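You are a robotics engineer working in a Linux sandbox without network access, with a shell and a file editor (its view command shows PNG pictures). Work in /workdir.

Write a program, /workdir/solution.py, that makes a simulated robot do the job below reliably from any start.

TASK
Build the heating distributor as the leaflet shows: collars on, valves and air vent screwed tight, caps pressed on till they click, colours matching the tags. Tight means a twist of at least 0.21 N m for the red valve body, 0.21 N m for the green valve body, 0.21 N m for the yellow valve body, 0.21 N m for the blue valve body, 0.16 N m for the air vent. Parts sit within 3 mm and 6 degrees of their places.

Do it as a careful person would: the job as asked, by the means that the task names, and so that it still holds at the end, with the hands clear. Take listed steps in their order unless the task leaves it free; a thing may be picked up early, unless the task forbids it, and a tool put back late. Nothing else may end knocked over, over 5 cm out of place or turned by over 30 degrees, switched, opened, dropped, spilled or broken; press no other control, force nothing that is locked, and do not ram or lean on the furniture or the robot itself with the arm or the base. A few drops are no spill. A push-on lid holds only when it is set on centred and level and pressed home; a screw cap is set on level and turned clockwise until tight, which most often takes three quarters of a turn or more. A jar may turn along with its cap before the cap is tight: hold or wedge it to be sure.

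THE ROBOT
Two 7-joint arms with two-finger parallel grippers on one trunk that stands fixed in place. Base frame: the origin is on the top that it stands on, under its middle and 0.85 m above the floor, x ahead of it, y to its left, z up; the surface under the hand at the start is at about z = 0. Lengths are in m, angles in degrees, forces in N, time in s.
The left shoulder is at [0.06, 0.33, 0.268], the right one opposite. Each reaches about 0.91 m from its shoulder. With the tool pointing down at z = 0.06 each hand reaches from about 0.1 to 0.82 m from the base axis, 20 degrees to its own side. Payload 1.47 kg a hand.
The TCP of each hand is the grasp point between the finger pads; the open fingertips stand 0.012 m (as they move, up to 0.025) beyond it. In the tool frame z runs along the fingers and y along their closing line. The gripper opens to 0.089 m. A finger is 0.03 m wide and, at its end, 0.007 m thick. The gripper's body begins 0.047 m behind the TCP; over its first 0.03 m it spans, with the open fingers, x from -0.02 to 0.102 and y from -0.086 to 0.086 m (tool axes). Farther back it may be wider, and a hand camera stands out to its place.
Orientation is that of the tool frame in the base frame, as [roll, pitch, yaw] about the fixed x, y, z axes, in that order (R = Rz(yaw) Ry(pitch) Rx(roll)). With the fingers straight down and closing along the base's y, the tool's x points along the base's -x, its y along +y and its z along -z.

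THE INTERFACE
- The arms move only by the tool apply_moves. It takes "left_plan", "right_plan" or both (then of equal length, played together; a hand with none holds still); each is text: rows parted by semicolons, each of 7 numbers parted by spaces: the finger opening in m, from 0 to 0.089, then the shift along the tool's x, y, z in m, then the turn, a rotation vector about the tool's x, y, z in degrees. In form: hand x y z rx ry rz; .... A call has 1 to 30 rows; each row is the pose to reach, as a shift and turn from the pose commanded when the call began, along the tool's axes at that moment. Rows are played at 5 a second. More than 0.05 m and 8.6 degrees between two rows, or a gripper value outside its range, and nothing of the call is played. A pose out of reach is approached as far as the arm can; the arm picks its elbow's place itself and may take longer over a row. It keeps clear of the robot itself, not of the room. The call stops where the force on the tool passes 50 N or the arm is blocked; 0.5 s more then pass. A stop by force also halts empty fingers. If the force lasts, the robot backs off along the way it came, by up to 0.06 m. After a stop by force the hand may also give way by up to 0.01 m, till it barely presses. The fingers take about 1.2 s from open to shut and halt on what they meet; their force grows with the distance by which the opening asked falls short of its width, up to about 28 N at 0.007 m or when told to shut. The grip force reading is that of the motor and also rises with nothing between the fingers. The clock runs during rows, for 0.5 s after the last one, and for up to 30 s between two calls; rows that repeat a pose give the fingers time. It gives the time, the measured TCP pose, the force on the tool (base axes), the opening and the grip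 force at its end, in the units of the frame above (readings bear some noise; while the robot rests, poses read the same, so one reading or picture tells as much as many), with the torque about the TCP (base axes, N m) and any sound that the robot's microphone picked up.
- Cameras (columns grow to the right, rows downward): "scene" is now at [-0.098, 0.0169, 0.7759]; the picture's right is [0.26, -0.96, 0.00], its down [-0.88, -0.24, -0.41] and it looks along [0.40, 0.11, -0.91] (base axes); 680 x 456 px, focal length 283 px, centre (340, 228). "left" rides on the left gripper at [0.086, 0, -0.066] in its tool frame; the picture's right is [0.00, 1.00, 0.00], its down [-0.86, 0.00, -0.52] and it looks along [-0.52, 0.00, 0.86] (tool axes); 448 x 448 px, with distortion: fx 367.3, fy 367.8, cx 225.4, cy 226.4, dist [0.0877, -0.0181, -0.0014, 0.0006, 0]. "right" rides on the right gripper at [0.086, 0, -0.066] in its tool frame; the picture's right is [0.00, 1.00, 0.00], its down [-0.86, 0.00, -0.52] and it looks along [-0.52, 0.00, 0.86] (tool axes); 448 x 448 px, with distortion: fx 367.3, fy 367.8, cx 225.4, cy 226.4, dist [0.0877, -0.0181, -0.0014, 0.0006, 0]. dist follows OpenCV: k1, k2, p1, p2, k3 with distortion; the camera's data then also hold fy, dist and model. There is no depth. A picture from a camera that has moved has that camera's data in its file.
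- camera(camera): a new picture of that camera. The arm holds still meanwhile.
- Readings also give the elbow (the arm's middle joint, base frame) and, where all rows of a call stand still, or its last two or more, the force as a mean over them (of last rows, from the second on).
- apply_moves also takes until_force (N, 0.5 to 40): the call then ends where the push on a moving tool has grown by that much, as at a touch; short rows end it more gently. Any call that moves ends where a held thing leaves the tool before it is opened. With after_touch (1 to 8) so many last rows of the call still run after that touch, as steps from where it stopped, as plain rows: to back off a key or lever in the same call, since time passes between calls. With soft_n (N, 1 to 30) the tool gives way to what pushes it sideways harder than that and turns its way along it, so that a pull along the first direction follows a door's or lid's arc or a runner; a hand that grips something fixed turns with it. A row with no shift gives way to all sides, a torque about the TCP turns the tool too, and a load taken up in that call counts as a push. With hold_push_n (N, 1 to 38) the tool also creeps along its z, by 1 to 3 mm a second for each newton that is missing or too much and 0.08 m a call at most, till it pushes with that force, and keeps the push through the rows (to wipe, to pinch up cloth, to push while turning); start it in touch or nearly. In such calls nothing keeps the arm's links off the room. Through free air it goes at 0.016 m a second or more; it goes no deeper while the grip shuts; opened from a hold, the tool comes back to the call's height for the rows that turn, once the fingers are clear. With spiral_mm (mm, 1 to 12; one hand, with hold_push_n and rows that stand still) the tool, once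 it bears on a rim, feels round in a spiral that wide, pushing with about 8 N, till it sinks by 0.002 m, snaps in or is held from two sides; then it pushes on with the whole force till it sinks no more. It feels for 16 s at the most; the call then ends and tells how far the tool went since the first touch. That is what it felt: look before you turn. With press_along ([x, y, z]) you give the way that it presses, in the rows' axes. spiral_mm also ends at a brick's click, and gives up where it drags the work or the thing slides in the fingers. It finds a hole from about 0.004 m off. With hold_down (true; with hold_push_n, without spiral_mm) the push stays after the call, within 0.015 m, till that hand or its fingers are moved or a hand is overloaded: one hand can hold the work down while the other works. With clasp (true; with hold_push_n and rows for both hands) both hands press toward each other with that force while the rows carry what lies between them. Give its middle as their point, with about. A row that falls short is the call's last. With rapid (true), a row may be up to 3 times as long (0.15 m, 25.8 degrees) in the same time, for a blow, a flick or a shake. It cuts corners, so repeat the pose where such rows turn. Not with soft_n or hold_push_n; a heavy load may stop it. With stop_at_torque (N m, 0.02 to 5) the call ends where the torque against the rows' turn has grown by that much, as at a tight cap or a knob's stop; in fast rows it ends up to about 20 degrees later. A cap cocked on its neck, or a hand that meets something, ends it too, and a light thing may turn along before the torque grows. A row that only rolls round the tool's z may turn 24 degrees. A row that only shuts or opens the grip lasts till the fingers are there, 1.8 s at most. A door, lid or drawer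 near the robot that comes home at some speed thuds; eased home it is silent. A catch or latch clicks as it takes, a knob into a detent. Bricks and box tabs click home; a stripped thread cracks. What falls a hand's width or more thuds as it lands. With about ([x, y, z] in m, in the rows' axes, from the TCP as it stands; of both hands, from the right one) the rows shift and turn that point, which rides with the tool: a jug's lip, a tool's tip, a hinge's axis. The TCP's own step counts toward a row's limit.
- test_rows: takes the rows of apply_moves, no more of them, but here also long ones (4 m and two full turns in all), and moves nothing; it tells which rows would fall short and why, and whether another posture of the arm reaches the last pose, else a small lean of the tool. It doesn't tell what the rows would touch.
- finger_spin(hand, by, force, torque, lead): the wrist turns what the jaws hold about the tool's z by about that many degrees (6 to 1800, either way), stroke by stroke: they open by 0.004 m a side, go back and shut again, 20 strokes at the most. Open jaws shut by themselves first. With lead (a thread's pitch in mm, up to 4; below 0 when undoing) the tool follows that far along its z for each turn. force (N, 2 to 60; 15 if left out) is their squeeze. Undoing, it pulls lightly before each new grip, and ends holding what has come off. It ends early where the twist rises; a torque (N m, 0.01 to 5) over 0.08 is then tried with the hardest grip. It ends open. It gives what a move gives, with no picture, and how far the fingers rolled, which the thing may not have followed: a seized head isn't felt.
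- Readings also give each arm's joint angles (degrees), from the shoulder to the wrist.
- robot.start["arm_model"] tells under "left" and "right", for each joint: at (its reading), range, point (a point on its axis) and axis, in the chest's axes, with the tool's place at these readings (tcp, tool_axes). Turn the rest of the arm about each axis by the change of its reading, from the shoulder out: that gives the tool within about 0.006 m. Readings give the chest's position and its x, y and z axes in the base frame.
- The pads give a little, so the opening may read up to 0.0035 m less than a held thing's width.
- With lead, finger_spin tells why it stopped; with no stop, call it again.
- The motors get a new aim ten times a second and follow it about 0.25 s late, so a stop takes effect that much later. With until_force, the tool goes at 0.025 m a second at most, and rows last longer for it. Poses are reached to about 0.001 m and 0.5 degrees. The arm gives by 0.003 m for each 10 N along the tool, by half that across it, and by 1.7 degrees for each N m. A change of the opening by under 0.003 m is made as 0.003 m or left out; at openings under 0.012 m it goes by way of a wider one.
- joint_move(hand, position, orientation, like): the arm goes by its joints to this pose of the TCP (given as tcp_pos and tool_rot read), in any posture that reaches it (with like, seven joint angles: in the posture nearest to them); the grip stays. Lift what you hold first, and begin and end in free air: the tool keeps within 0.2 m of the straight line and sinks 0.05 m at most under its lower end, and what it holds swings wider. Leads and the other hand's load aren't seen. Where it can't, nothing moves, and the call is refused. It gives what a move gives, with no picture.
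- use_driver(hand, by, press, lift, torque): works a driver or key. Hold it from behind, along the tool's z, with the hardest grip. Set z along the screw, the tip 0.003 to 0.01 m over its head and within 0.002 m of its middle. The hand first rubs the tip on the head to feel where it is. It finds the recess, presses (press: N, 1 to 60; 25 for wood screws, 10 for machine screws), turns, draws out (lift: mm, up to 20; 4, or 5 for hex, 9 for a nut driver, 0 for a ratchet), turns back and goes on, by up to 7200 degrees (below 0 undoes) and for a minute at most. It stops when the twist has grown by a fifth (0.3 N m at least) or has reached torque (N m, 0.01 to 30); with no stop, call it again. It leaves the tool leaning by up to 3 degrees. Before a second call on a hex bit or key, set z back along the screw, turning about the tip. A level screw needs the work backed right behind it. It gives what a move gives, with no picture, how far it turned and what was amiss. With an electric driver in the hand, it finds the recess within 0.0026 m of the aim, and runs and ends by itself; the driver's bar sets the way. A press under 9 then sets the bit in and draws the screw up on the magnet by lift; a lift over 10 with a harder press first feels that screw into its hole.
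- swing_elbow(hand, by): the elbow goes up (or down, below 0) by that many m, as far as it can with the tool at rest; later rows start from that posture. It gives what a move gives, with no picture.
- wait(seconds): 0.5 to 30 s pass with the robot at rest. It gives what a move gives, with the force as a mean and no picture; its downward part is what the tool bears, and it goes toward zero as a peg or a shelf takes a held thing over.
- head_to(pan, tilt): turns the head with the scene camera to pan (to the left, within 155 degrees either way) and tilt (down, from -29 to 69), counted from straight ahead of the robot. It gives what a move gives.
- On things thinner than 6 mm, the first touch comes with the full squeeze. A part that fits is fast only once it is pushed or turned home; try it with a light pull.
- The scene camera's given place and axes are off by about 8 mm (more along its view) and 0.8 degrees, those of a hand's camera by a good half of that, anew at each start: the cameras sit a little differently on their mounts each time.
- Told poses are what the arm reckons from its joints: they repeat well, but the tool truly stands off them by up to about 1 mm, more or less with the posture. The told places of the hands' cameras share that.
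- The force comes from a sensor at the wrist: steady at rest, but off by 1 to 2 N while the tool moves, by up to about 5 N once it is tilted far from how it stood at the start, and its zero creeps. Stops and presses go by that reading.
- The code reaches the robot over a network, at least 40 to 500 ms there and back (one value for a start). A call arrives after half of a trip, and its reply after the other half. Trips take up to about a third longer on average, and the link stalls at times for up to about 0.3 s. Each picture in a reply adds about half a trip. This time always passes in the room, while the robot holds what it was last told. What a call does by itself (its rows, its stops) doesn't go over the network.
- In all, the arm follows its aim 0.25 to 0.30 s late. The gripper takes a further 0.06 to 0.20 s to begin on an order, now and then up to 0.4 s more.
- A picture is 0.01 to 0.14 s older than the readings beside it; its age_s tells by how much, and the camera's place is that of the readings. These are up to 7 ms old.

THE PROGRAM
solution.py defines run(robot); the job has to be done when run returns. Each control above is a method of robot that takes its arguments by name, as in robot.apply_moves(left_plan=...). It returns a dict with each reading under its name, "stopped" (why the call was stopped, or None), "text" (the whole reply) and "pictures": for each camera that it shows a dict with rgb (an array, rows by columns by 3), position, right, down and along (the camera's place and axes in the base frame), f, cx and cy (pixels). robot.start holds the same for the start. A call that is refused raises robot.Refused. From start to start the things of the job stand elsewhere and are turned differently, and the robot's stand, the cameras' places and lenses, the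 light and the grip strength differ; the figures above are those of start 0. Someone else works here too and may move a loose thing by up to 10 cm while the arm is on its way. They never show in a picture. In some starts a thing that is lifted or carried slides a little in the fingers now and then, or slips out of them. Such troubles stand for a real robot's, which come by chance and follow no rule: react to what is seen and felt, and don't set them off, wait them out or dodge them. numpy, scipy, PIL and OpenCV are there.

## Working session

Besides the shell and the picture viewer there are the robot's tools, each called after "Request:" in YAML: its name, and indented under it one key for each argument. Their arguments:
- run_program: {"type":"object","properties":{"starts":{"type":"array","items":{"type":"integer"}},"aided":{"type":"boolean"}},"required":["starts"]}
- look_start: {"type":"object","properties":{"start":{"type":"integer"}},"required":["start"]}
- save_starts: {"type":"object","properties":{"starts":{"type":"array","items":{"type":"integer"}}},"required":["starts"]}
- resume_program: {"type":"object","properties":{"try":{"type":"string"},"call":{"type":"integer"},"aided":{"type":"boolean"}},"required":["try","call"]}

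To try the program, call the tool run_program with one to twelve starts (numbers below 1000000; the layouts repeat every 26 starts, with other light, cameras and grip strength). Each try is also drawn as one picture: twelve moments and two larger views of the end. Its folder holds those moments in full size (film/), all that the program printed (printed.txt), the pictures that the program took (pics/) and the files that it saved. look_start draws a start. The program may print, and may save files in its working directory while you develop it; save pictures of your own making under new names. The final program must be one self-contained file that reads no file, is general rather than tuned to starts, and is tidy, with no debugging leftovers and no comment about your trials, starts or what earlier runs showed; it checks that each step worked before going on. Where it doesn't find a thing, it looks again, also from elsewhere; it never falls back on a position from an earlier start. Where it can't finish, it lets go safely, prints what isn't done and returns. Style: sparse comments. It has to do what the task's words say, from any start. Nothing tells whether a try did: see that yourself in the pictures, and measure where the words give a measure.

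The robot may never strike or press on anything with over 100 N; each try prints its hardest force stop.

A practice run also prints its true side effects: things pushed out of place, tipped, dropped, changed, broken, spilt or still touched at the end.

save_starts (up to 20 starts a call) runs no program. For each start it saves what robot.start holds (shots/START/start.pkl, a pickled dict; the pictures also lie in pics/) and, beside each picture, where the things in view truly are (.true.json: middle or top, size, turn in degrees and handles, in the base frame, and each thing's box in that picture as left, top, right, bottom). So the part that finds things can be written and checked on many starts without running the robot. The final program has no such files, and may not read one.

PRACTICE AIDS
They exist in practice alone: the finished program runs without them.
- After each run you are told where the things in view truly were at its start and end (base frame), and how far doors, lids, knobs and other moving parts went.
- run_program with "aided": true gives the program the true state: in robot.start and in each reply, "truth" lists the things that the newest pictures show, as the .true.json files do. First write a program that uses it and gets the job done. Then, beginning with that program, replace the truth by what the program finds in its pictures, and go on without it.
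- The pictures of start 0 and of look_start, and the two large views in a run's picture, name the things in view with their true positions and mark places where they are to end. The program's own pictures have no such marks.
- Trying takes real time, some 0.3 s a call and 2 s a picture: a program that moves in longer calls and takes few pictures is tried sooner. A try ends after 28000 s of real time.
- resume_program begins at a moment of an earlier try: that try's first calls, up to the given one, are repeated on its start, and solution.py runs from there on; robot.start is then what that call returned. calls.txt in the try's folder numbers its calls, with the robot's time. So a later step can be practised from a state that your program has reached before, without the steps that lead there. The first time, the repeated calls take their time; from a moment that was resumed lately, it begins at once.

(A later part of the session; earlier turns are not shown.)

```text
truly, at the end (base frame, m): distributor bar middle [0.257, 0.04, 0.044], turned -33.0 degrees; seal collar middle [0.275, 0.028, 0.071], turned 134.0 degrees; seal collar middle [0.178, 0.091, 0.071], turned 107.0 degrees; seal collar middle [0.324, -0.002, 0.071], turned -42.0 degrees; seal collar middle [0.226, 0.06, 0.071], turned 49.0 degrees; red valve body middle [0.177, 0.092, 0.099], turned -138.0 degrees; red valve cap middle [0.27, -0.324, 0.017], turned 4.0 degrees; green valve body middle [0.226, 0.06, 0.099], turned 29.0 degrees; green valve cap middle [0.216, -0.356, 0.017], turned 167.0 degrees; yellow valve body middle [0.435, 0.47, 0.014], turned 126.0 degrees; yellow valve cap middle [0.323, -0.358, 0.017], turned 101.0 degrees; blue valve body middle [0.323, -0.003, 0.099], turned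 -110.0 degrees; blue valve cap middle [0.311, -0.21, 0.017], turned 128.0 degrees; air vent middle [0.215, -0.209, 0.019], turned -48.0 degrees; leaflet middle [0.235, -0.685, 0.133], turned -89.0 degrees; rice cooker cancel button middle [0.49, 0.451, 0.075], slid to -0.0 (shut 0.0, open 0.003)
truly, parts that move: rice cooker cook button slides from 0 (shut) to 3 (open) mm: -0 at the start, -0 to -0 on the way, -0 at the end; rice cooker cancel button slides from 0 (shut) to 3 (open) mm: -0 at the start, -0 to -0 on the way, -0 at the end; canister lever turns from 0 (shut) to 45 (open) degrees: 0 at the start, 0 to 0 on the way, 0 at the end; camping stove knob turns from 0 (shut) to 150 (open) degrees: 0 at the start, 0 to 0 on the way, 0 at the end; kitchen scale tare button slides from 0 (shut) to 2 (open) mm: -0 at the start, -0 to -0 on the way, -0 at the end; rice cooker lid turns from 0 (shut) to 92 (open) degrees: -0 at the start, -0 to -0 on the way, -0 at the end
the green valve was not gripped; trying again
the green valve is not where it was; trying again
the left hand was stopped as it rose; trying again
the yellow valve is not where it was; trying again
the yellow valve is not where it was; trying again
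the yellow valve is not where it was; trying again
the yellow valve is not where it was; trying again
the yellow valve is not where it was; trying again
the yellow valve is not where it was; trying again
the yellow valve is not where it was; trying again
a yellow valve can't be found
Not done: yellow valve, air vent, red cap, green cap, yellow cap, blue cap

start 508770: the program ran to its end; ended at 1630 s after 690 calls; force stops 0; side effects: none; picture: runs/034_start508770/film.png
truly, at the start (base frame, m): distributor bar middle [0.295, -0.17, 0.044], turned -92.0 degrees; seal collar middle [0.222, 0.309, 0.009], turned 10.0 degrees; seal collar middle [0.243, 0.225, 0.009], turned -93.0 degrees; seal collar middle [0.337, 0.169, 0.009], turned 16.0 degrees; seal collar middle [0.204, 0.071, 0.009], turned 52.0 degrees; red valve body middle [0.334, 0.222, 0.018], turned 179.0 degrees; red valve cap middle [0.223, -0.371, 0.017], turned 21.0 degrees; green valve body middle [0.327, 0.288, 0.028], turned -93.0 degrees; green valve cap middle [0.334, -0.439, 0.017], turned 135.0 degrees; yellow valve body middle [0.341, 0.105, 0.018], turned 53.0 degrees; yellow valve cap middle [0.303, -0.565, 0.017], turned 143.0 degrees; blue valve body middle [0.26, 0.086, 0.018], turned 110.0 degrees; blue valve cap middle [0.231, -0.567, 0.017], turned 178.0 degrees; air vent middle [0.315, -0.501, 0.019], turned 107.0 degrees; noodle pot middle [0.58, -0.135, 0.151], turned -90.0 degrees; lid lock handle middle [0.647, 0.215, 0.248], turned to 0.0 degrees (shut 0.0, open 90.0)
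truly, at the end (base frame, m): distributor bar middle [0.294, -0.17, 0.044], turned -92.0 degrees; seal collar middle [0.293, -0.192, 0.071], turned 72.0 degrees; seal collar middle [0.291, -0.25, 0.071], turned 7.0 degrees; red valve body middle [0.298, -0.075, 0.099], turned 52.0 degrees; red valve cap middle [0.298, -0.075, 0.123], turned 19.0 degrees; green valve body middle [0.296, -0.133, 0.099], turned -110.0 degrees; green valve cap middle [0.296, -0.133, 0.123], turned -153.0 degrees; yellow valve body middle [0.294, -0.191, 0.099], turned -3.0 degrees; yellow valve cap middle [0.294, -0.191, 0.123], turned -145.0 degrees; blue valve body middle [0.291, -0.249, 0.099], turned 43.0 degrees; blue valve cap middle [0.291, -0.249, 0.123], turned -155.0 degrees; air vent middle [0.289, -0.301, 0.094], turned -53.0 degrees; small blue tray middle [0.269, -0.496, 0.006], turned -89.0 degrees; kitchen scale tare button middle [0.454, -0.54, 0.019], slid to -0.0 (shut 0.0, open 0.002); leaflet middle [0.265, -0.885, 0.133], turned -91.0 degrees; noodle block middle [0.52, -0.73, 0.041], turned -80.0 degrees
truly, parts that move: lid lock handle turns from 0 (shut) to 90 (open) degrees: 0 at the start, 0 to 0 on the way, 0 at the end; rice cooker cook button slides from 0 (shut) to 3 (open) mm: -0 at the start, -0 to -0 on the way, -0 at the end; kitchen scale tare button slides from 0 (shut) to 2 (open) mm: -0 at the start, -0 to -0 on the way, -0 at the end; canister lever turns from 0 (shut) to 45 (open) degrees: 0 at the start, 0 to 0 on the way, 0 at the end; camping stove knob turns from 0 (shut) to 150 (open) degrees: 0 at the start, 0 to 0 on the way, 0 at the end; canister cover turns from 0 (shut) to 88 (open) degrees: -0 at the start, -0 to -0 on the way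, -0 at the end; rice cooker cancel button slides from 0 (shut) to 3 (open) mm: -0 at the start, -0 to -0 on the way, -0 at the end; rice cooker lid turns from 0 (shut) to 92 (open) degrees: -0 at the start, -0 to -0 on the way, -0 at the end
The distributor is built.

start 283884: the program ran to its end; ended at 1285 s after 595 calls; force stops 0; side effects: none; picture: runs/034_start283884/film.png
truly, at the start (base frame, m): distributor bar middle [0.255, 0.067, 0.044], turned 163.0 degrees; seal collar middle [0.248, 0.527, 0.009], turned -101.0 degrees; seal collar middle [0.218, 0.476, 0.009], turned 124.0 degrees; seal collar middle [0.228, 0.382, 0.009], turned -65.0 degrees; seal collar middle [0.21, 0.329, 0.009], turned -101.0 degrees; red valve body middle [0.301, 0.38, 0.028], turned -101.0 degrees; red valve cap middle [0.213, -0.276, 0.017], turned -80.0 degrees; green valve body middle [0.344, 0.49, 0.018], turned 119.0 degrees; green valve cap middle [0.272, -0.28, 0.017], turned 91.0 degrees; yellow valve body middle [0.308, 0.305, 0.018], turned -79.0 degrees; yellow valve cap middle [0.337, -0.296, 0.017], turned 42.0 degrees; blue valve body middle [0.286, 0.464, 0.018], turned 143.0 degrees; blue valve cap middle [0.311, -0.197, 0.017], turned -102.0 degrees; air vent middle [0.251, -0.134, 0.019], turned -88.0 degrees; canister lever middle [0.429, -0.013, 0.062], turned to 0.0 degrees (shut 0.0, open 45.0); camping stove knob middle [0.435, -0.07, 0.05], turned to 0.0 degrees (shut 0.0, open 150.0)
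truly, at the end (base frame, m): distributor bar middle [0.253, 0.066, 0.044], turned 163.0 degrees; seal collar middle [0.177, 0.089, 0.071], turned -160.0 degrees; seal collar middle [0.232, 0.071, 0.071], turned 123.0 degrees; seal collar middle [0.287, 0.055, 0.071], turned -119.0 degrees; red valve body middle [0.343, 0.038, 0.099], turned -104.0 degrees; red valve cap middle [0.343, 0.038, 0.123], turned -173.0 degrees; green valve body middle [0.288, 0.055, 0.099], turned 54.0 degrees; green valve cap middle [0.288, 0.055, 0.123], turned 90.0 degrees; yellow valve body middle [0.233, 0.072, 0.099], turned -156.0 degrees; yellow valve cap middle [0.233, 0.072, 0.123], turned 56.0 degrees; blue valve body middle [0.177, 0.089, 0.099], turned -40.0 degrees; blue valve cap middle [0.177, 0.089, 0.123], turned -31.0 degrees; air vent middle [0.128, 0.104, 0.094], turned 51.0 degrees; leaflet middle [0.285, -0.627, 0.133], turned -92.0 degrees; rice cooker cancel button middle [0.49, 0.501, 0.075], slid to -0.0 (shut 0.0, open 0.003); rice cooker cook button middle [0.49, 0.429, 0.075], slid to -0.0 (shut 0.0, open 0.003)
truly, parts that move: canister lever turns from 0 (shut) to 45 (open) degrees: 0 at the start, 0 to 0 on the way, 0 at the end; camping stove knob turns from 0 (shut) to 150 (open) degrees: 0 at the start, 0 to 0 on the way, 0 at the end; rice cooker cancel button slides from 0 (shut) to 3 (open) mm: -0 at the start, -0 to -0 on the way, -0 at the end; rice cooker cook button slides from 0 (shut) to 3 (open) mm: -0 at the start, -0 to -0 on the way, -0 at the end; lid lock handle turns from 0 (shut) to 90 (open) degrees: 0 at the start, 0 to 0 on the way, 0 at the end; kitchen scale tare button slides from 0 (shut) to 2 (open) mm: -0 at the start,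 -0 to -0 on the way, -0 at the end
The distributor is built.

start 159916: the program ran to its end; ended at 1102 s after 566 calls; force stops 0; side effects: none; picture: runs/034_start159916/film.png
truly, at the start (base frame, m): distributor bar middle [0.255, 0.066, 0.044], turned 163.0 degrees; seal collar middle [0.248, 0.527, 0.009], turned -101.0 degrees; seal collar middle [0.228, 0.382, 0.009], turned -65.0 degrees; seal collar middle [0.21, 0.329, 0.009], turned -101.0 degrees; red valve body middle [0.301, 0.38, 0.028], turned -101.0 degrees; red valve cap middle [0.213, -0.276, 0.017], turned -80.0 degrees; green valve body middle [0.344, 0.49, 0.018], turned 119.0 degrees; green valve cap middle [0.272, -0.28, 0.017], turned 91.0 degrees; yellow valve body middle [0.308, 0.305, 0.018], turned -79.0 degrees; yellow valve cap middle [0.337, -0.296, 0.017], turned 42.0 degrees; blue valve body middle [0.286, 0.464, 0.018], turned 143.0 degrees; blue valve cap middle [0.311, -0.197, 0.017], turned -102.0 degrees; air vent middle [0.251, -0.134, 0.019], turned -88.0 degrees; canister lever middle [0.429, -0.013, 0.062], turned to 0.0 degrees (shut 0.0, open 45.0); rice cooker cook button middle [0.49, 0.429, 0.075], slid to -0.0 (shut 0.0, open 0.003); canister cover middle [0.598, -0.07, 0.083], turned to -0.0 degrees (shut 0.0, open 88.0)
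truly, at the end (base frame, m): distributor bar middle [0.256, 0.068, 0.044], turned 163.0 degrees; seal collar middle [0.181, 0.091, 0.071], turned -163.0 degrees; seal collar middle [0.236, 0.074, 0.071], turned 122.0 degrees; seal collar middle [0.348, 0.039, 0.071], turned 83.0 degrees; seal collar middle [0.292, 0.057, 0.071], turned -73.0 degrees; red valve body middle [0.347, 0.04, 0.099], turned -172.0 degrees; red valve cap middle [0.347, 0.04, 0.123], turned -141.0 degrees; green valve body middle [0.291, 0.057, 0.099], turned 71.0 degrees; green valve cap middle [0.291, 0.057, 0.123], turned 118.0 degrees; yellow valve body middle [0.236, 0.074, 0.099], turned 55.0 degrees; yellow valve cap middle [0.236, 0.074, 0.123], turned 55.0 degrees; blue valve body middle [0.181, 0.091, 0.099], turned 114.0 degrees; blue valve cap middle [0.181, 0.091, 0.123], turned -148.0 degrees; air vent middle [0.131, 0.107, 0.094], turned -175.0 degrees; leaflet middle [0.285, -0.627, 0.133], turned -92.0 degrees; rice cooker cancel button middle [0.49, 0.501, 0.075], slid to -0.0 (shut 0.0, open 0.003)
truly, parts that move: canister lever turns from 0 (shut) to 45 (open) degrees: 0 at the start, 0 to 0 on the way, 0 at the end; rice cooker cook button slides from 0 (shut) to 3 (open) mm: -0 at the start, -0 to -0 on the way, -0 at the end; canister cover turns from 0 (shut) to 88 (open) degrees: -0 at the start, -0 to -0 on the way, -0 at the end; camping stove knob turns from 0 (shut) to 150 (open) degrees: 0 at the start, 0 to 0 on the way, 0 at the end; rice cooker cancel button slides from 0 (shut) to 3 (open) mm: -0 at the start, -0 to -0 on the way, -0 at the end; kitchen scale tare button slides from 0 (shut) to 2 (open) mm: -0 at the start, -0 to -0 on the way, -0 at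 the end; rice cooker lid turns from 0 (shut) to 92 (open) degrees: -0 at the start, -0 to -0 on the way, -0 at the end
there is no room for the fingers at the air vent; trying again
The distributor is built.

start 674764: the program ran to its end; ended at 398 s after 186 calls; force stops 0; side effects: none; picture: runs/034_start674764/film.png
truly, at the start (base frame, m): distributor bar middle [0.271, 0.075, 0.044], turned -1.0 degrees; seal collar middle [0.227, 0.517, 0.009], turned -164.0 degrees; seal collar middle [0.234, 0.296, 0.009], turned -114.0 degrees; red valve body middle [0.361, 0.447, 0.018], turned 31.0 degrees; red valve cap middle [0.318, -0.309, 0.017], turned 133.0 degrees; green valve body middle [0.309, 0.497, 0.018], turned -133.0 degrees; green valve cap middle [0.256, -0.394, 0.017], turned 90.0 degrees; yellow valve body middle [0.286, 0.352, 0.018], turned -135.0 degrees; yellow valve cap middle [0.204, -0.28, 0.017], turned -77.0 degrees; blue valve cap middle [0.256, -0.193, 0.017], turned -132.0 degrees; air vent middle [0.213, -0.337, 0.019], turned 123.0 degrees; noodle pot middle [0.58, 0.065, 0.151], turned -90.0 degrees; canister lever middle [0.429, -0.063, 0.062], turned to 0.0 degrees (shut 0.0, open 45.0); camping stove knob middle [0.435, -0.12, 0.05], turned to 0.0 degrees (shut 0.0, open 150.0); canister cover middle [0.598, -0.12, 0.083], turned to -0.0 degrees (shut 0.0, open 88.0); camping stove middle [0.58, 0.015, 0.054], turned -90.0 degrees
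truly, at the end (base frame, m): distributor bar middle [0.271, 0.074, 0.044], turned -1.0 degrees; seal collar middle [0.38, 0.51, 0.01], turned 3.0 degrees; seal collar middle [0.177, 0.076, 0.071], turned 171.0 degrees; seal collar middle [0.234, 0.074, 0.071], turned 15.0 degrees; seal collar middle [0.292, 0.074, 0.071], turned 66.0 degrees; red valve body middle [0.317, 0.175, 0.014], turned 93.0 degrees; red valve cap middle [0.318, -0.309, 0.017], turned 133.0 degrees; green valve body middle [0.308, 0.496, 0.018], turned -133.0 degrees; green valve cap middle [0.256, -0.394, 0.017], turned 90.0 degrees; yellow valve body middle [0.285, 0.351, 0.018], turned -135.0 degrees; yellow valve cap middle [0.204, -0.28, 0.017], turned -77.0 degrees; blue valve body middle [0.271, 0.429, 0.018], turned -118.0 degrees; blue valve cap middle [0.256, -0.193, 0.017], turned -132.0 degrees; air vent middle [0.213, -0.337, 0.019], turned 123.0 degrees; leaflet middle [0.296, -0.682, 0.133], turned -90.0 degrees; rice cooker cancel button middle [0.49, 0.451, 0.075], slid to -0.0 (shut 0.0, open 0.003)
truly, parts that move: canister lever turns from 0 (shut) to 45 (open) degrees: 0 at the start, 0 to 0 on the way, 0 at the end; camping stove knob turns from 0 (shut) to 150 (open) degrees: 0 at the start, 0 to 0 on the way, 0 at the end; canister cover turns from 0 (shut) to 88 (open) degrees: -0 at the start, -0 to -0 on the way, -0 at the end; rice cooker cancel button slides from 0 (shut) to 3 (open) mm: -0 at the start, -0 to -0 on the way, -0 at the end; lid lock handle turns from 0 (shut) to 90 (open) degrees: 0 at the start, 0 to 0 on the way, 0 at the end; kitchen scale tare button slides from 0 (shut) to 2 (open) mm: -0 at the start, -0 to -0 on the way, -0 at the end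; rice cooker cook button slides from 0 (shut) to 3 (open) mm: -0 at the start, -0 to -0 on the way, -0 at the end; rice cooker lid turns from 0 (shut) to 92 (open) degrees: -0 at the start, -0 to -0 on the way, -0 at the end
the collar is caught on something; trying again
a collar is jammed on something and can't be lifted by itself
Not done: collar, red valve, green valve, yellow valve, blue valve, air vent, red cap, green cap, yellow cap, blue cap

start 17316: the program ran to its end; ended at 1281 s after 636 calls; force stops 0; side effects: none; picture: runs/034_start17316/film.png
truly, at the start (base frame, m): distributor bar middle [0.233, 0.108, 0.044], turned -160.0 degrees; seal collar middle [0.289, 0.531, 0.009], turned -1.0 degrees; seal collar middle [0.322, 0.443, 0.009], turned 179.0 degrees; seal collar middle [0.257, 0.365, 0.009], turned 5.0 degrees; red valve body middle [0.28, 0.473, 0.018], turned -5.0 degrees; red valve cap middle [0.34, -0.233, 0.017], turned 133.0 degrees; green valve body middle [0.292, 0.592, 0.018], turned 85.0 degrees; green valve cap middle [0.243, -0.149, 0.017], turned -142.0 degrees; yellow valve body middle [0.311, 0.389, 0.028], turned -91.0 degrees; yellow valve cap middle [0.351, -0.113, 0.017], turned 166.0 degrees; blue valve body middle [0.221, 0.457, 0.018], turned -180.0 degrees; blue valve cap middle [0.343, -0.331, 0.017], turned 173.0 degrees; air vent middle [0.305, -0.175, 0.019], turned 176.0 degrees; noodle pot middle [0.58, 0.165, 0.151], turned -90.0 degrees; canister lever middle [0.429, 0.037, 0.062], turned to 0.0 degrees (shut 0.0, open 45.0); camping stove knob middle [0.435, -0.02, 0.05], turned to 0.0 degrees (shut 0.0, open 150.0)
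truly, at the end (base frame, m): distributor bar middle [0.234, 0.108, 0.044], turned -160.0 degrees; seal collar middle [0.215, 0.1, 0.071], turned -17.0 degrees; seal collar middle [0.16, 0.081, 0.071], turned -35.0 degrees; red valve body middle [0.324, 0.14, 0.099], turned 94.0 degrees; red valve cap middle [0.324, 0.14, 0.123], turned 153.0 degrees; green valve body middle [0.269, 0.121, 0.099], turned 65.0 degrees; green valve cap middle [0.269, 0.121, 0.123], turned -138.0 degrees; yellow valve body middle [0.215, 0.101, 0.099], turned -134.0 degrees; yellow valve cap middle [0.215, 0.101, 0.123], turned -159.0 degrees; blue valve body middle [0.16, 0.081, 0.099], turned -79.0 degrees; blue valve cap middle [0.16, 0.081, 0.123], turned 42.0 degrees; air vent middle [0.111, 0.064, 0.094], turned -89.0 degrees; leaflet middle [0.281, -0.586, 0.133], turned -93.0 degrees; rice cooker cancel button middle [0.49, 0.551, 0.075], slid to -0.0 (shut 0.0, open 0.003); rice cooker cook button middle [0.49, 0.479, 0.075], slid to -0.0 (shut 0.0, open 0.003); lid lock handle middle [0.647, 0.515, 0.248], turned to 0.0 degrees (shut 0.0, open 90.0)
truly, parts that move: canister lever turns from 0 (shut) to 45 (open) degrees: 0 at the start, 0 to 0 on the way, 0 at the end; camping stove knob turns from 0 (shut) to 150 (open) degrees: 0 at the start, 0 to 0 on the way, 0 at the end; rice cooker cook button slides from 0 (shut) to 3 (open) mm: -0 at the start, -0 to -0 on the way, -0 at the end; rice cooker cancel button slides from 0 (shut) to 3 (open) mm: -0 at the start, -0 to -0 on the way, -0 at the end; rice cooker lid turns from 0 (shut) to 92 (open) degrees: -0 at the start, -0 to -0 on the way, -0 at the end; kitchen scale tare button slides from 0 (shut) to 2 (open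) mm: -0 at the start, -0 to -0 on the way, -0 at the end; canister cover turns from 0 (shut) to 88 (open) degrees: -0 at the start, -0 to -0 on the way, -0 at the end; lid lock handle turns from 0 (shut) to 90 (open) degrees: 0 at the start, 0 to 0 on the way, 0 at the end
the yellow valve did not come up; trying again
The distributor is built.

start 388508: the program ran to its end; ended at 113 s after 56 calls; force stops 0; side effects: none; picture: runs/034_start388508/film.png
truly, at the start (base frame, m): distributor bar middle [0.255, 0.067, 0.044], turned 163.0 degrees; seal collar middle [0.248, 0.527, 0.009], turned -101.0 degrees; seal collar middle [0.228, 0.382, 0.009], turned -65.0 degrees; seal collar middle [0.21, 0.329, 0.009], turned -101.0 degrees; red valve body middle [0.301, 0.38, 0.028], turned -101.0 degrees; red valve cap middle [0.213, -0.276, 0.017], turned -80.0 degrees; green valve body middle [0.344, 0.49, 0.018], turned 119.0 degrees; green valve cap middle [0.272, -0.28, 0.017], turned 91.0 degrees; yellow valve body middle [0.308, 0.305, 0.018], turned -79.0 degrees; yellow valve cap middle [0.337, -0.296, 0.017], turned 42.0 degrees; blue valve body middle [0.286, 0.464, 0.018], turned 143.0 degrees; blue valve cap middle [0.311, -0.197, 0.017], turned -102.0 degrees; air vent middle [0.251, -0.134, 0.019], turned -88.0 degrees; camping stove knob middle [0.435, -0.07, 0.05], turned to 0.0 degrees (shut 0.0, open 150.0); canister lever middle [0.429, -0.013, 0.062], turned to 0.0 degrees (shut 0.0, open 45.0); canister cover middle [0.598, -0.07, 0.083], turned to -0.0 degrees (shut 0.0, open 88.0)
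truly, at the end (base frame, m): distributor bar middle [0.255, 0.067, 0.044], turned 163.0 degrees; seal collar middle [0.248, 0.527, 0.009], turned -101.0 degrees; seal collar middle [0.218, 0.476, 0.009], turned 124.0 degrees; seal collar middle [0.228, 0.382, 0.009], turned -65.0 degrees; seal collar middle [0.21, 0.329, 0.009], turned -101.0 degrees; red valve body middle [0.301, 0.38, 0.028], turned -101.0 degrees; red valve cap middle [0.213, -0.276, 0.017], turned -80.0 degrees; green valve body middle [0.344, 0.49, 0.018], turned 119.0 degrees; green valve cap middle [0.272, -0.28, 0.017], turned 91.0 degrees; yellow valve body middle [0.308, 0.305, 0.018], turned -79.0 degrees; yellow valve cap middle [0.337, -0.296, 0.017], turned 42.0 degrees; blue valve body middle [0.286, 0.464, 0.018], turned 143.0 degrees; blue valve cap middle [0.311, -0.197, 0.017], turned -102.0 degrees; air vent middle [0.251, -0.134, 0.019], turned -88.0 degrees; leaflet middle [0.285, -0.627, 0.133], turned -92.0 degrees; rice cooker cancel button middle [0.49, 0.501, 0.075], slid to -0.0 (shut 0.0, open 0.003)
truly, parts that move: camping stove knob turns from 0 (shut) to 150 (open) degrees: 0 at the start, 0 to 0 on the way, 0 at the end; canister lever turns from 0 (shut) to 45 (open) degrees: 0 at the start, 0 to 0 on the way, 0 at the end; canister cover turns from 0 (shut) to 88 (open) degrees: -0 at the start, -0 to -0 on the way, -0 at the end; rice cooker cancel button slides from 0 (shut) to 3 (open) mm: -0 at the start, -0 to -0 on the way, -0 at the end; rice cooker cook button slides from 0 (shut) to 3 (open) mm: -0 at the start, -0 to -0 on the way, -0 at the end; kitchen scale tare button slides from 0 (shut) to 2 (open) mm: -0 at the start, -0 to -0 on the way,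 -0 at the end
the bar and the two trays were not found
Not done: everything

start 920310: the program ran to its end; ended at 1206 s after 617 calls; force stops 0; side effects: none; picture: runs/034_start920310/film.png
truly, at the start (base frame, m): distributor bar middle [0.217, -0.041, 0.044], turned 61.0 degrees; seal collar middle [0.262, 0.399, 0.009], turned -90.0 degrees; seal collar middle [0.258, 0.244, 0.009], turned 80.0 degrees; seal collar middle [0.204, 0.281, 0.009], turned 29.0 degrees; seal collar middle [0.252, 0.172, 0.009], turned -47.0 degrees; red valve body middle [0.343, 0.24, 0.018], turned -86.0 degrees; red valve cap middle [0.243, -0.368, 0.017], turned 34.0 degrees; green valve body middle [0.336, 0.375, 0.018], turned -129.0 degrees; green valve cap middle [0.23, -0.516, 0.017], turned -24.0 degrees; yellow valve body middle [0.212, 0.39, 0.018], turned 73.0 degrees; yellow valve cap middle [0.29, -0.295, 0.017], turned -111.0 degrees; blue valve body middle [0.314, 0.328, 0.028], turned -93.0 degrees; blue valve cap middle [0.32, -0.449, 0.017], turned -23.0 degrees; air vent middle [0.296, -0.391, 0.019], turned -92.0 degrees; canister lever middle [0.429, -0.163, 0.062], turned to 0.0 degrees (shut 0.0, open 45.0); camping stove knob middle [0.435, -0.22, 0.05], turned to 0.0 degrees (shut 0.0, open 150.0)
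truly, at the end (base frame, m): distributor bar middle [0.215, -0.041, 0.044], turned 61.0 degrees; red valve body middle [0.169, -0.124, 0.099], turned -95.0 degrees; red valve cap middle [0.169, -0.124, 0.123], turned 49.0 degrees; green valve body middle [0.197, -0.074, 0.099], turned 78.0 degrees; green valve cap middle [0.197, -0.074, 0.123], turned -99.0 degrees; yellow valve body middle [0.225, -0.023, 0.099], turned 10.0 degrees; yellow valve cap middle [0.225, -0.023, 0.123], turned -50.0 degrees; blue valve body middle [0.253, 0.028, 0.099], turned -120.0 degrees; blue valve cap middle [0.253, 0.028, 0.123], turned 52.0 degrees; air vent middle [0.279, 0.073, 0.094], turned -21.0 degrees; leaflet middle [0.277, -0.787, 0.133], turned -92.0 degrees; noodle block middle [0.52, -0.63, 0.041], turned -80.0 degrees; noodle bowl middle [0.52, -0.63, 0.038], turned -161.0 degrees; small blue tray middle [0.296, -0.415, 0.006], turned -90.0 degrees; kitchen scale tare button middle [0.454, -0.44, 0.019], slid to -0.0 (shut 0.0, open 0.002); rice cooker cancel button middle [0.49, 0.351, 0.075], slid to -0.0 (shut 0.0, open 0.003)
truly, parts that move: canister lever turns from 0 (shut) to 45 (open) degrees: 0 at the start, 0 to 0 on the way, 0 at the end; camping stove knob turns from 0 (shut) to 150 (open) degrees: 0 at the start, 0 to 0 on the way, 0 at the end; kitchen scale tare button slides from 0 (shut) to 2 (open) mm: -0 at the start, -0 to -0 on the way, -0 at the end; rice cooker cook button slides from 0 (shut) to 3 (open) mm: -0 at the start, -0 to -0 on the way, -0 at the end; rice cooker cancel button slides from 0 (shut) to 3 (open) mm: -0 at the start, -0 to -0 on the way, -0 at the end; lid lock handle turns from 0 (shut) to 90 (open) degrees: 0 at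 the start, 0 to 0 on the way, 0 at the end; rice cooker lid turns from 0 (shut) to 92 (open) degrees: -0 at the start, -0 to -0 on the way, -0 at the end; canister cover turns from 0 (shut) to 88 (open) degrees: -0 at the start, -0 to -0 on the way, -0 at the end
The distributor is built.

start 35887: the program ran to its end; ended at 1230 s after 597 calls; force stops 0; side effects: none; picture: runs/034_start35887/film.png
truly, at the start (base frame, m): distributor bar middle [0.248, 0.022, 0.044], turned -32.0 degrees; seal collar middle [0.241, 0.482, 0.009], turned 7.0 degrees; seal collar middle [0.251, 0.434, 0.009], turned -91.0 degrees; seal collar middle [0.25, 0.367, 0.009], turned -91.0 degrees; seal collar middle [0.249, 0.3, 0.009], turned -91.0 degrees; red valve body middle [0.327, 0.354, 0.018], turned 135.0 degrees; red valve cap middle [0.285, -0.183, 0.017], turned -116.0 degrees; green valve body middle [0.344, 0.399, 0.018], turned -106.0 degrees; green valve cap middle [0.27, -0.259, 0.017], turned -143.0 degrees; yellow valve body middle [0.25, 0.526, 0.018], turned 86.0 degrees; yellow valve cap middle [0.205, -0.245, 0.017], turned -25.0 degrees; blue valve body middle [0.297, 0.407, 0.018], turned 90.0 degrees; blue valve cap middle [0.29, -0.393, 0.017], turned 20.0 degrees; air vent middle [0.293, -0.341, 0.019], turned 108.0 degrees; canister lever middle [0.429, -0.063, 0.062], turned to 0.0 degrees (shut 0.0, open 45.0); camping stove knob middle [0.435, -0.12, 0.05], turned to 0.0 degrees (shut 0.0, open 150.0)
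truly, at the end (base frame, m): distributor bar middle [0.247, 0.023, 0.044], turned -32.0 degrees; seal collar middle [0.314, -0.019, 0.071], turned -100.0 degrees; seal collar middle [0.215, 0.042, 0.071], turned -168.0 degrees; seal collar middle [0.265, 0.011, 0.071], turned -124.0 degrees; red valve body middle [0.167, 0.073, 0.099], turned 70.0 degrees; red valve cap middle [0.167, 0.073, 0.123], turned -92.0 degrees; green valve body middle [0.216, 0.043, 0.099], turned 25.0 degrees; green valve cap middle [0.216, 0.043, 0.123], turned -114.0 degrees; yellow valve body middle [0.265, 0.012, 0.099], turned 42.0 degrees; yellow valve cap middle [0.265, 0.012, 0.123], turned -87.0 degrees; blue valve body middle [0.314, -0.019, 0.099], turned 101.0 degrees; blue valve cap middle [0.314, -0.019, 0.123], turned 152.0 degrees; air vent middle [0.359, -0.046, 0.094], turned 125.0 degrees; leaflet middle [0.263, -0.67, 0.133], turned -91.0 degrees; rice cooker cancel button middle [0.49, 0.451, 0.075], slid to -0.0 (shut 0.0, open 0.003); noodle block middle [0.52, -0.53, 0.041], turned -80.0 degrees
truly, parts that move: canister lever turns from 0 (shut) to 45 (open) degrees: 0 at the start, 0 to 0 on the way, 0 at the end; camping stove knob turns from 0 (shut) to 150 (open) degrees: 0 at the start, 0 to 0 on the way, 0 at the end; lid lock handle turns from 0 (shut) to 90 (open) degrees: 0 at the start, 0 to 0 on the way, 0 at the end; rice cooker cancel button slides from 0 (shut) to 3 (open) mm: -0 at the start, -0 to -0 on the way, -0 at the end; kitchen scale tare button slides from 0 (shut) to 2 (open) mm: -0 at the start, -0 to -0 on the way, -0 at the end; rice cooker cook button slides from 0 (shut) to 3 (open) mm: -0 at the start, -0 to -0 on the way, -0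 at the end; canister cover turns from 0 (shut) to 88 (open) degrees: -0 at the start, -0 to -0 on the way, -0 at the end
the left hand was stopped as it drew back; trying again
The distributor is built.
```

```bash
cd /workdir; ls; ls runs | tail -15; cat runs/034_start388508/printed.txt; cat runs/034_start388508/calls.txt | head -80; wc -l src/*
```

```text
build.py
dev
pics
runs
shots
solution.py
src
start0
tab.py
032_start50
032_start90
033_start48
034_start159916
034_start17316
034_start283884
034_start35887
034_start388508
034_start454069
034_start454390
034_start454888
034_start508770
034_start674764
034_start803106
034_start920310
the bar and the two trays were not found
Not done: everything
1 1.7 s joint_move
2 3.5 s joint_move
3 4.7 s joint_move
4 7.5 s joint_move
5 7.7 s camera
6 9.4 s joint_move
7 9.6 s camera
8 12.0 s joint_move
9 12.2 s camera
10 15.1 s joint_move
11 17.1 s joint_move
12 17.3 s camera
13 19.8 s joint_move
14 20.0 s camera
15 21.9 s joint_move
16 22.1 s camera
17 27.3 s joint_move
18 27.6 s camera
19 36.6 s joint_move
20 36.8 s camera
21 38.6 s joint_move
22 38.8 s camera
23 40.5 s joint_move
24 40.7 s camera
25 45.6 s joint_move
26 45.8 s camera
27 47.9 s joint_move
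28 50.5 s joint_move
29 50.8 s camera
30 53.2 s joint_move
31 53.4 s camera
32 55.2 s joint_move
33 55.4 s camera
34 68.2 s joint_move
35 68.4 s camera
36 70.7 s joint_move
37 71.0 s camera
38 72.3 s joint_move
39 72.5 s camera
40 74.2 s joint_move
41 74.4 s camera
42 77.0 s joint_move
43 78.7 s joint_move
44 80.6 s joint_move
45 80.8 s camera
46 82.2 s joint_move
47 82.5 s camera
48 84.7 s joint_move
49 84.9 s camera
50 86.6 s joint_move
51 86.8 s camera
52 92.3 s joint_move
53 92.5 s camera
54 94.6 s joint_move
55 94.8 s camera
56 112.9 s joint_move
   134 src/a_geom.py
   153 src/b_arm.py
   282 src/c_move.py
   133 src/d_shape.py
   183 src/e_see.py
   260 src/f_find.py
   273 src/g_bench.py
   601 src/h_job.py
  2019 total
```

```bash
cd /workdir; cat src/f_find.py
```

```text
# ---------------------------------------------------------------- finding things

WORK_X, WORK_Y = (0.0, 0.41), (-0.85, 1.0)
TRAY_HALF, TRAY_FLOOR, TRAY_RIM = vec(0.145, 0.09), 0.004, 0.012


def tray_rims():
    (x, y), rims = TRAY_HALF, []
    for side in (-1, 1):
        rims += [(vec(-x + 0.008, side * (y - 0.002) - 0.002, 0), vec(x - 0.008, side * (y - 0.002) + 0.002, TRAY_RIM)),
                 (vec(side * (x - 0.002) - 0.002, -y + 0.008, 0), vec(side * (x - 0.002) + 0.002, y - 0.008, TRAY_RIM))]
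    return rims


TRAY = Shape([slab("tray", *rim) for rim in tray_rims()])


def on_table(x, y, yaw):
    return Pose((x, y, 0), turn(Z, yaw))


def fit_flat(shape, views, pose, blurs, spread=(0.008, 0.008, 3)):
    """The pose, shifted and turned on the table to fit the views."""
    x = fit(shape, views, lambda x: [v.pose.inverse @ pose @ on_table(*x) for v in views], spread, blurs)
    return pose @ on_table(*x)


class Plan:
    """The work area as a map, laid together from several views."""

    STEP = 0.003

    def __init__(self, z):
        xs, ys = (np.arange(low - 0.17, high + 0.2, self.STEP) for low, high in (WORK_X, WORK_Y))
        self.grid = np.dstack([*np.meshgrid(xs, ys), np.full((len(ys), len(xs)), z)])

    def lay(self, views, layer):
        total, count = 0, 1e-3
        for view in views:
            uv = view.project(self.grid)
            seen = np.float32(view.shows(uv))[..., None]
            total, count = total + layer(view, uv) * seen, count + seen
        return np.float32(total / count)

    def matches(self, layers, template, yaws, most):
        """The best places of a template, which is drawn for each yaw about its own middle."""
        found = []
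        for yaw in yaws:
            drawn = template(yaw)
            score = cv2.matchTemplate(layers, drawn, cv2.TM_CCORR)
            for u, v in peaks(score, 0.04 / self.STEP, 0, most):
                middle = self.grid[int(v) + len(drawn) // 2, int(u) + len(drawn) // 2]
                found.append((score[int(v), int(u)], on_table(*middle[:2], yaw)))
        return [pose for _, pose in sorted(found, key=lambda entry: -entry[0])]


def distinct(poses, most, apart, degrees):
    kept = []
    for pose in poses:
        if all(flat_distance(pose.p, k.p) > apart or turn_between(pose, k) > degrees for k in kept):
            kept.append(pose)
            if len(kept) == most:
                break
    return kept


def viewing(views, point, margin=230):
    return [v for v in views if np.abs(v.project(point) - v.centre).max() < margin]


def find_bar(shape, views):
    """The bar's likeliest pose in these views, and how well it fits."""
    plan, size = Plan(TUBE_Z), 113

    def layer(view, uv):
        paints = view.paints
        tags = np.max([paints[colour] for colour in ("red", "green", "blue")], 0)
        return sample(cv2.GaussianBlur(np.dstack([paints["brass"] - 0.35, tags - 0.15]), (0, 0), 1.5), uv)

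    def template(yaw):
        corner, masks = stencil(shape.solid, on_table(0, 0, yaw), lambda p: p[:, :2] / plan.STEP + size // 2)
        tags = sum(mask for paint, mask in masks.items() if paint in COLOURS)
        brass, tags, whole = (window(mask, -corner, (size, size))
                              for mask in (masks["brass"], tags, sum(masks.values())))
        around = cv2.dilate(whole, np.ones((11, 11))) - whole
        return np.dstack([brass - around * brass.sum() / around.sum(), 2 * tags])

    best = (None, 0)
    for pose in distinct(plan.matches(plan.lay(views, layer), template, range(0, 360, 5), 2), 5, 0.03, 25):
        near = viewing(views, pose.p, 300)
        if near:
            pose = fit_flat(shape, near, pose, (9, 6, 4, 3, 2, 1.5), (0.015, 0.015, 5))
            quality = max(agreement(shape, v, fit_flat(shape, [v], pose, (3, 2, 1.2))) for v in near)
            best = max(best, (pose, quality), key=lambda entry: entry[1])
    return best


def find_trays(views):
    plan, size = Plan(0.008), 121

    def layer(view, uv):
        picture = View(dict(rgb=sample(cv2.GaussianBlur(view.rgb, (0, 0), 1), uv), position=np.zeros(3),
                            right=X, down=Y, along=Z, f=1, cx=0, cy=0), None)
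        return picture.edges / (1 + np.linalg.norm(picture.edges, axis=2, keepdims=True))

    def template(yaw):
        drawn, R = np.zeros((size, size, 2), np.float32), turn(Z, yaw)[:2, :2]
        corners = (vec((1, 1), (-1, 1), (-1, -1), (1, -1)) * (TRAY_HALF - 0.002)) @ R.T / plan.STEP + size // 2
        for a, b in zip(corners, np.roll(corners, 1, 0)):
            double = np.radians(2 * bearing(b - a) + 180)
            cv2.line(drawn, np.int32(a * 16), np.int32(b * 16), (np.cos(double), np.sin(double)), 2, shift=4)
        return cv2.GaussianBlur(drawn, (0, 0), 0.8)

    trays = []
    for pose in distinct(plan.matches(plan.lay(views, layer), template, range(0, 180, 3), 3), 5, 0.12, 360):
        near = viewing(views, pose.p, 300)
        if near:
            pose = fit_flat(TRAY, near, pose, (4, 3, 2, 1.5, 1.2))
            trays.append((np.mean([agreement(TRAY, v, pose) for v in viewing(near, pose.p) or near]), pose))
    return sorted(trays, key=lambda entry: -entry[0])


def resting(kind):
    """The ways a part can rest with its middle over the origin, each with the yaws that look different."""
    middle = Pose((0, 0, -kind.height / 2))
    ways = [(Pose(), [0])]
    if kind.mouth:
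        ways.append((kind.end_for_end, [0]))
    if kind is not COLLAR:
        ways.append((Pose((0, 0, kind.width / 2), turn(Y, 90)) @ middle, range(0, 360, 15)))
    return ways


class Part:
    def __init__(self, kind, pose, merit=0.0):
        self.kind, self.pose, self.merit = kind, pose, merit
        self.failed, self.handled, self.snags = [], 0, 0

    @property
    def middle(self):
        return self.pose((0, 0, self.kind.height / 2))

    def balls(self, radius):
        end = min(0.013, self.kind.height / 2)
        return moved_balls(self.pose, vec(*((0, 0, z, radius) for z in np.linspace(end, self.kind.height - end, 3))))

    def solids(self):
        return [cylinder(width / (1.8 if more[:1] == [6] else 2), z0, z1, self.pose)
                for _, width, z0, z1, *more in self.kind.pieces]

    def overlaps(self, other):
        return ball_gap(self.balls(0.011)[None], other.balls(0.011)[None])[0] < 0


def share(layer, corner, mask):
    return (window(layer, corner, mask.shape[::-1]) * mask).sum() / (mask.sum() + 1)


def judge(view, kind, pose, evidence):
    """How well the picture bears out a part at this pose; above zero it is believed."""
    corner, masks = stencil(kind.shape.solid, pose, view.project)
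    whole = sum(masks.values())
    if share(evidence["open"], corner, whole) < 0.85:
        return -1
    # A standing cap that is cut off looks like one that lies.
    if kind.mouth and pose.axis[2] < 0.5:
        if share(view.free, corner - 9, cv2.dilate(np.pad(whole, 9), np.ones((10, 10)))) < 0.97:
            return -1
    paints = {paint: share(evidence[paint], corner, mask) for paint, mask in masks.items()}
    merit = agreement(kind.shape, view, pose) + 0.6 * agreement(kind.tip, view, pose)
    merit += 0.4 * np.mean(list(paints.values()))
    if kind.colour:
        merit += 0.6 * min(paints[kind.colour], 0)
    if kind.mouth:
        merit += cap_faces(view, kind, pose, corner, whole)
    return merit - {"collar": 1.1, "air vent": 0.95, "valve": 0.9, "cap": 1.35}[kind.sort]


def cap_faces(view, kind, pose, corner, whole):
    """Speaks for a cap whose mouth shows where it should, and against one with edges that are not its ribs."""
    plain, merit = cv2.erode(whole, np.ones((3, 3)), borderValue=0), 0
    points, steps = kind.shape.outline(pose.inverse(view.pose.p))
    for a, b in zip(*(view.project(pose(points + k * steps)) - corner for k in (-0.5, 0.5))):
        cv2.line(plain, np.int32(a + 0.5), np.int32(b + 0.5), 0, 4)
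    facing = unit(pose.p - view.pose.p) @ pose.axis
    if facing > 0.1:
        mouth = cv2.convexHull(np.int32(view.project(pose(kind.mouth.points)) - corner + 0.5))
        cv2.polylines(cv2.fillConvexPoly(plain, mouth, 0), [mouth], True, 0, 4)
        merit = ramp(facing, 0.1, 0.3) * 0.8 * (agreement(kind.mouth, view, pose) - 0.6)
    edges = window(view.edges, corner, whole.shape[::-1])
    strength = np.linalg.norm(edges, axis=2)
    if abs(pose.axis[2]) < 0.5:
        ribs = np.radians(2 * bearing(np.diff(view.project(pose(np.outer((0, kind.height), Z))), axis=0)[0]))
        strength, merit = (strength + edges @ np.float32([np.cos(ribs), np.sin(ribs)])) / 2, merit - 0.12
    return merit - (np.minimum(strength, 2) ** 2 * plain).sum() / (plain.sum() + 1)


def guess_poses(view, kind, spot, floor, evidence):
    """Rough poses for a part of this kind near a spot in the picture."""
    centre = view.on_plane(spot, 0.02)
    centre[2] = floor(centre)
    reach, guesses = int(0.022 * view.scale(centre)), []
    for way, yaws in resting(kind):
        for yaw in yaws:
            pose = Pose(centre, turn(Z, yaw)) @ way
            corner, masks = stencil(kind.shape.solid, pose, view.project)
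            score = sum(cv2.matchTemplate(window(evidence[paint], corner - reach, np.add(mask.shape[::-1], 2 * reach)),
                                          mask, cv2.TM_CCORR) for paint, mask in masks.items())
            _, height, _, shift = cv2.minMaxLoc(score)
            middle = Part(kind, pose).middle
            moved = view.on_plane(view.project(middle) + shift - reach, middle[2])
            moved[2] += floor(moved) - centre[2]
            guesses.append((height, pose + (moved - middle)))
    least = -0.1 * (0.03 * view.scale(centre)) ** 2
    standing = [pose for height, pose in guesses if abs(pose.axis[2]) > 0.5 and height > 2 * least]
    guesses.sort(key=lambda guess: -guess[0])
    lying = [pose for height, pose in guesses if abs(pose.axis[2]) < 0.5 and height > least]
    lying[1:1] = [pose @ kind.end_for_end for pose in lying[:1]]
    return standing + (distinct(lying, 10, 1, 25) if kind.mouth else distinct(lying, 3, 1, 40))


def fit_part(view, kind, guess, evidence):
    middle, lying, parts = Part(kind, guess).middle, abs(guess.axis[2]) < 0.5, []
    blur = view.scale(middle) * 0.002
    blurs = (max(blur, 2), max(0.7 * blur, 1.5), 1.3, 1)
    spread = (0.004, 0.004, 12 if lying else 0.1, 15 if kind.pitch else 0.1)
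    for roll in (0, 30) if kind.pitch and (kind is VENT or not lying) else (0,):
        def place(x):
            return Pose(middle + (x[0], x[1], 0), turn(Z, x[2])) @ (guess + -middle) @ Pose(R=turn(Z, roll + x[3]))

        x = fit(kind.shape, [view], lambda x: [view.pose.inverse @ place(x)], spread, blurs)
        parts.append(Part(kind, place(x), judge(view, kind, place(x), evidence)))
    return max(parts, key=lambda part: part.merit)


def find_parts(view, kinds, floor, taken, known):
    """The loose parts of these kinds that show, leaving out what the prisms in taken cover."""
    visible = view.free.copy()
    for prism in taken:
        cv2.fillConvexPoly(visible, cv2.convexHull(np.int32(view.project(prism))), 0)
    visible = np.float32(cv2.erode(visible, np.ones((5, 5))))
    evidence = {paint: (2 * likeness - 1) * visible for paint, likeness in view.paints.items()} | {"open": visible}
    size = max(int(0.022 * view.scale(view.on_plane(view.centre, 0.02))), 3)
    guesses = [(part.kind, part.pose) for part in known if part.kind in kinds and viewing([view], part.middle, 200)]
    for kind in kinds:
        paint = kind.colour or kind.pieces[0][0]
        span = int(1.35 * size) if kind is COLLAR else size
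        near, wide = (cv2.blur(view.paints[paint] * visible, (n, n)) for n in (span, 4 * size))
        for spot in peaks(near - wide, 1.3 * size, 0.15, 10 if kind.colour in (None, "yellow") else 4):
            if WORK_X[0] < view.on_plane(spot, 0.02)[0] < WORK_X[1] + 0.01:
                guesses += [(kind, pose) for pose in guess_poses(view, kind, spot, floor, evidence)]
    fits, parts = [fit_part(view, *guess, evidence) for guess in guesses], []
    # The gleam along the air vent can pass for its outline.
    for part, shift in product([part for part in fits if part.kind is VENT and part.merit > -0.35], (-0.0035, 0.0035)):
        aside = unit(np.cross(part.pose.axis, view.pose.p - part.middle) * vec(1, 1, 0))
        fits.append(fit_part(view, VENT, part.pose + shift * aside, evidence))
    for part in sorted(fits, key=lambda part: -part.merit):
        if part.merit > -0.12 and part.middle[0] < WORK_X[1] and not any(part.overlaps(other) for other in parts):
            parts.append(part)
    return parts
```

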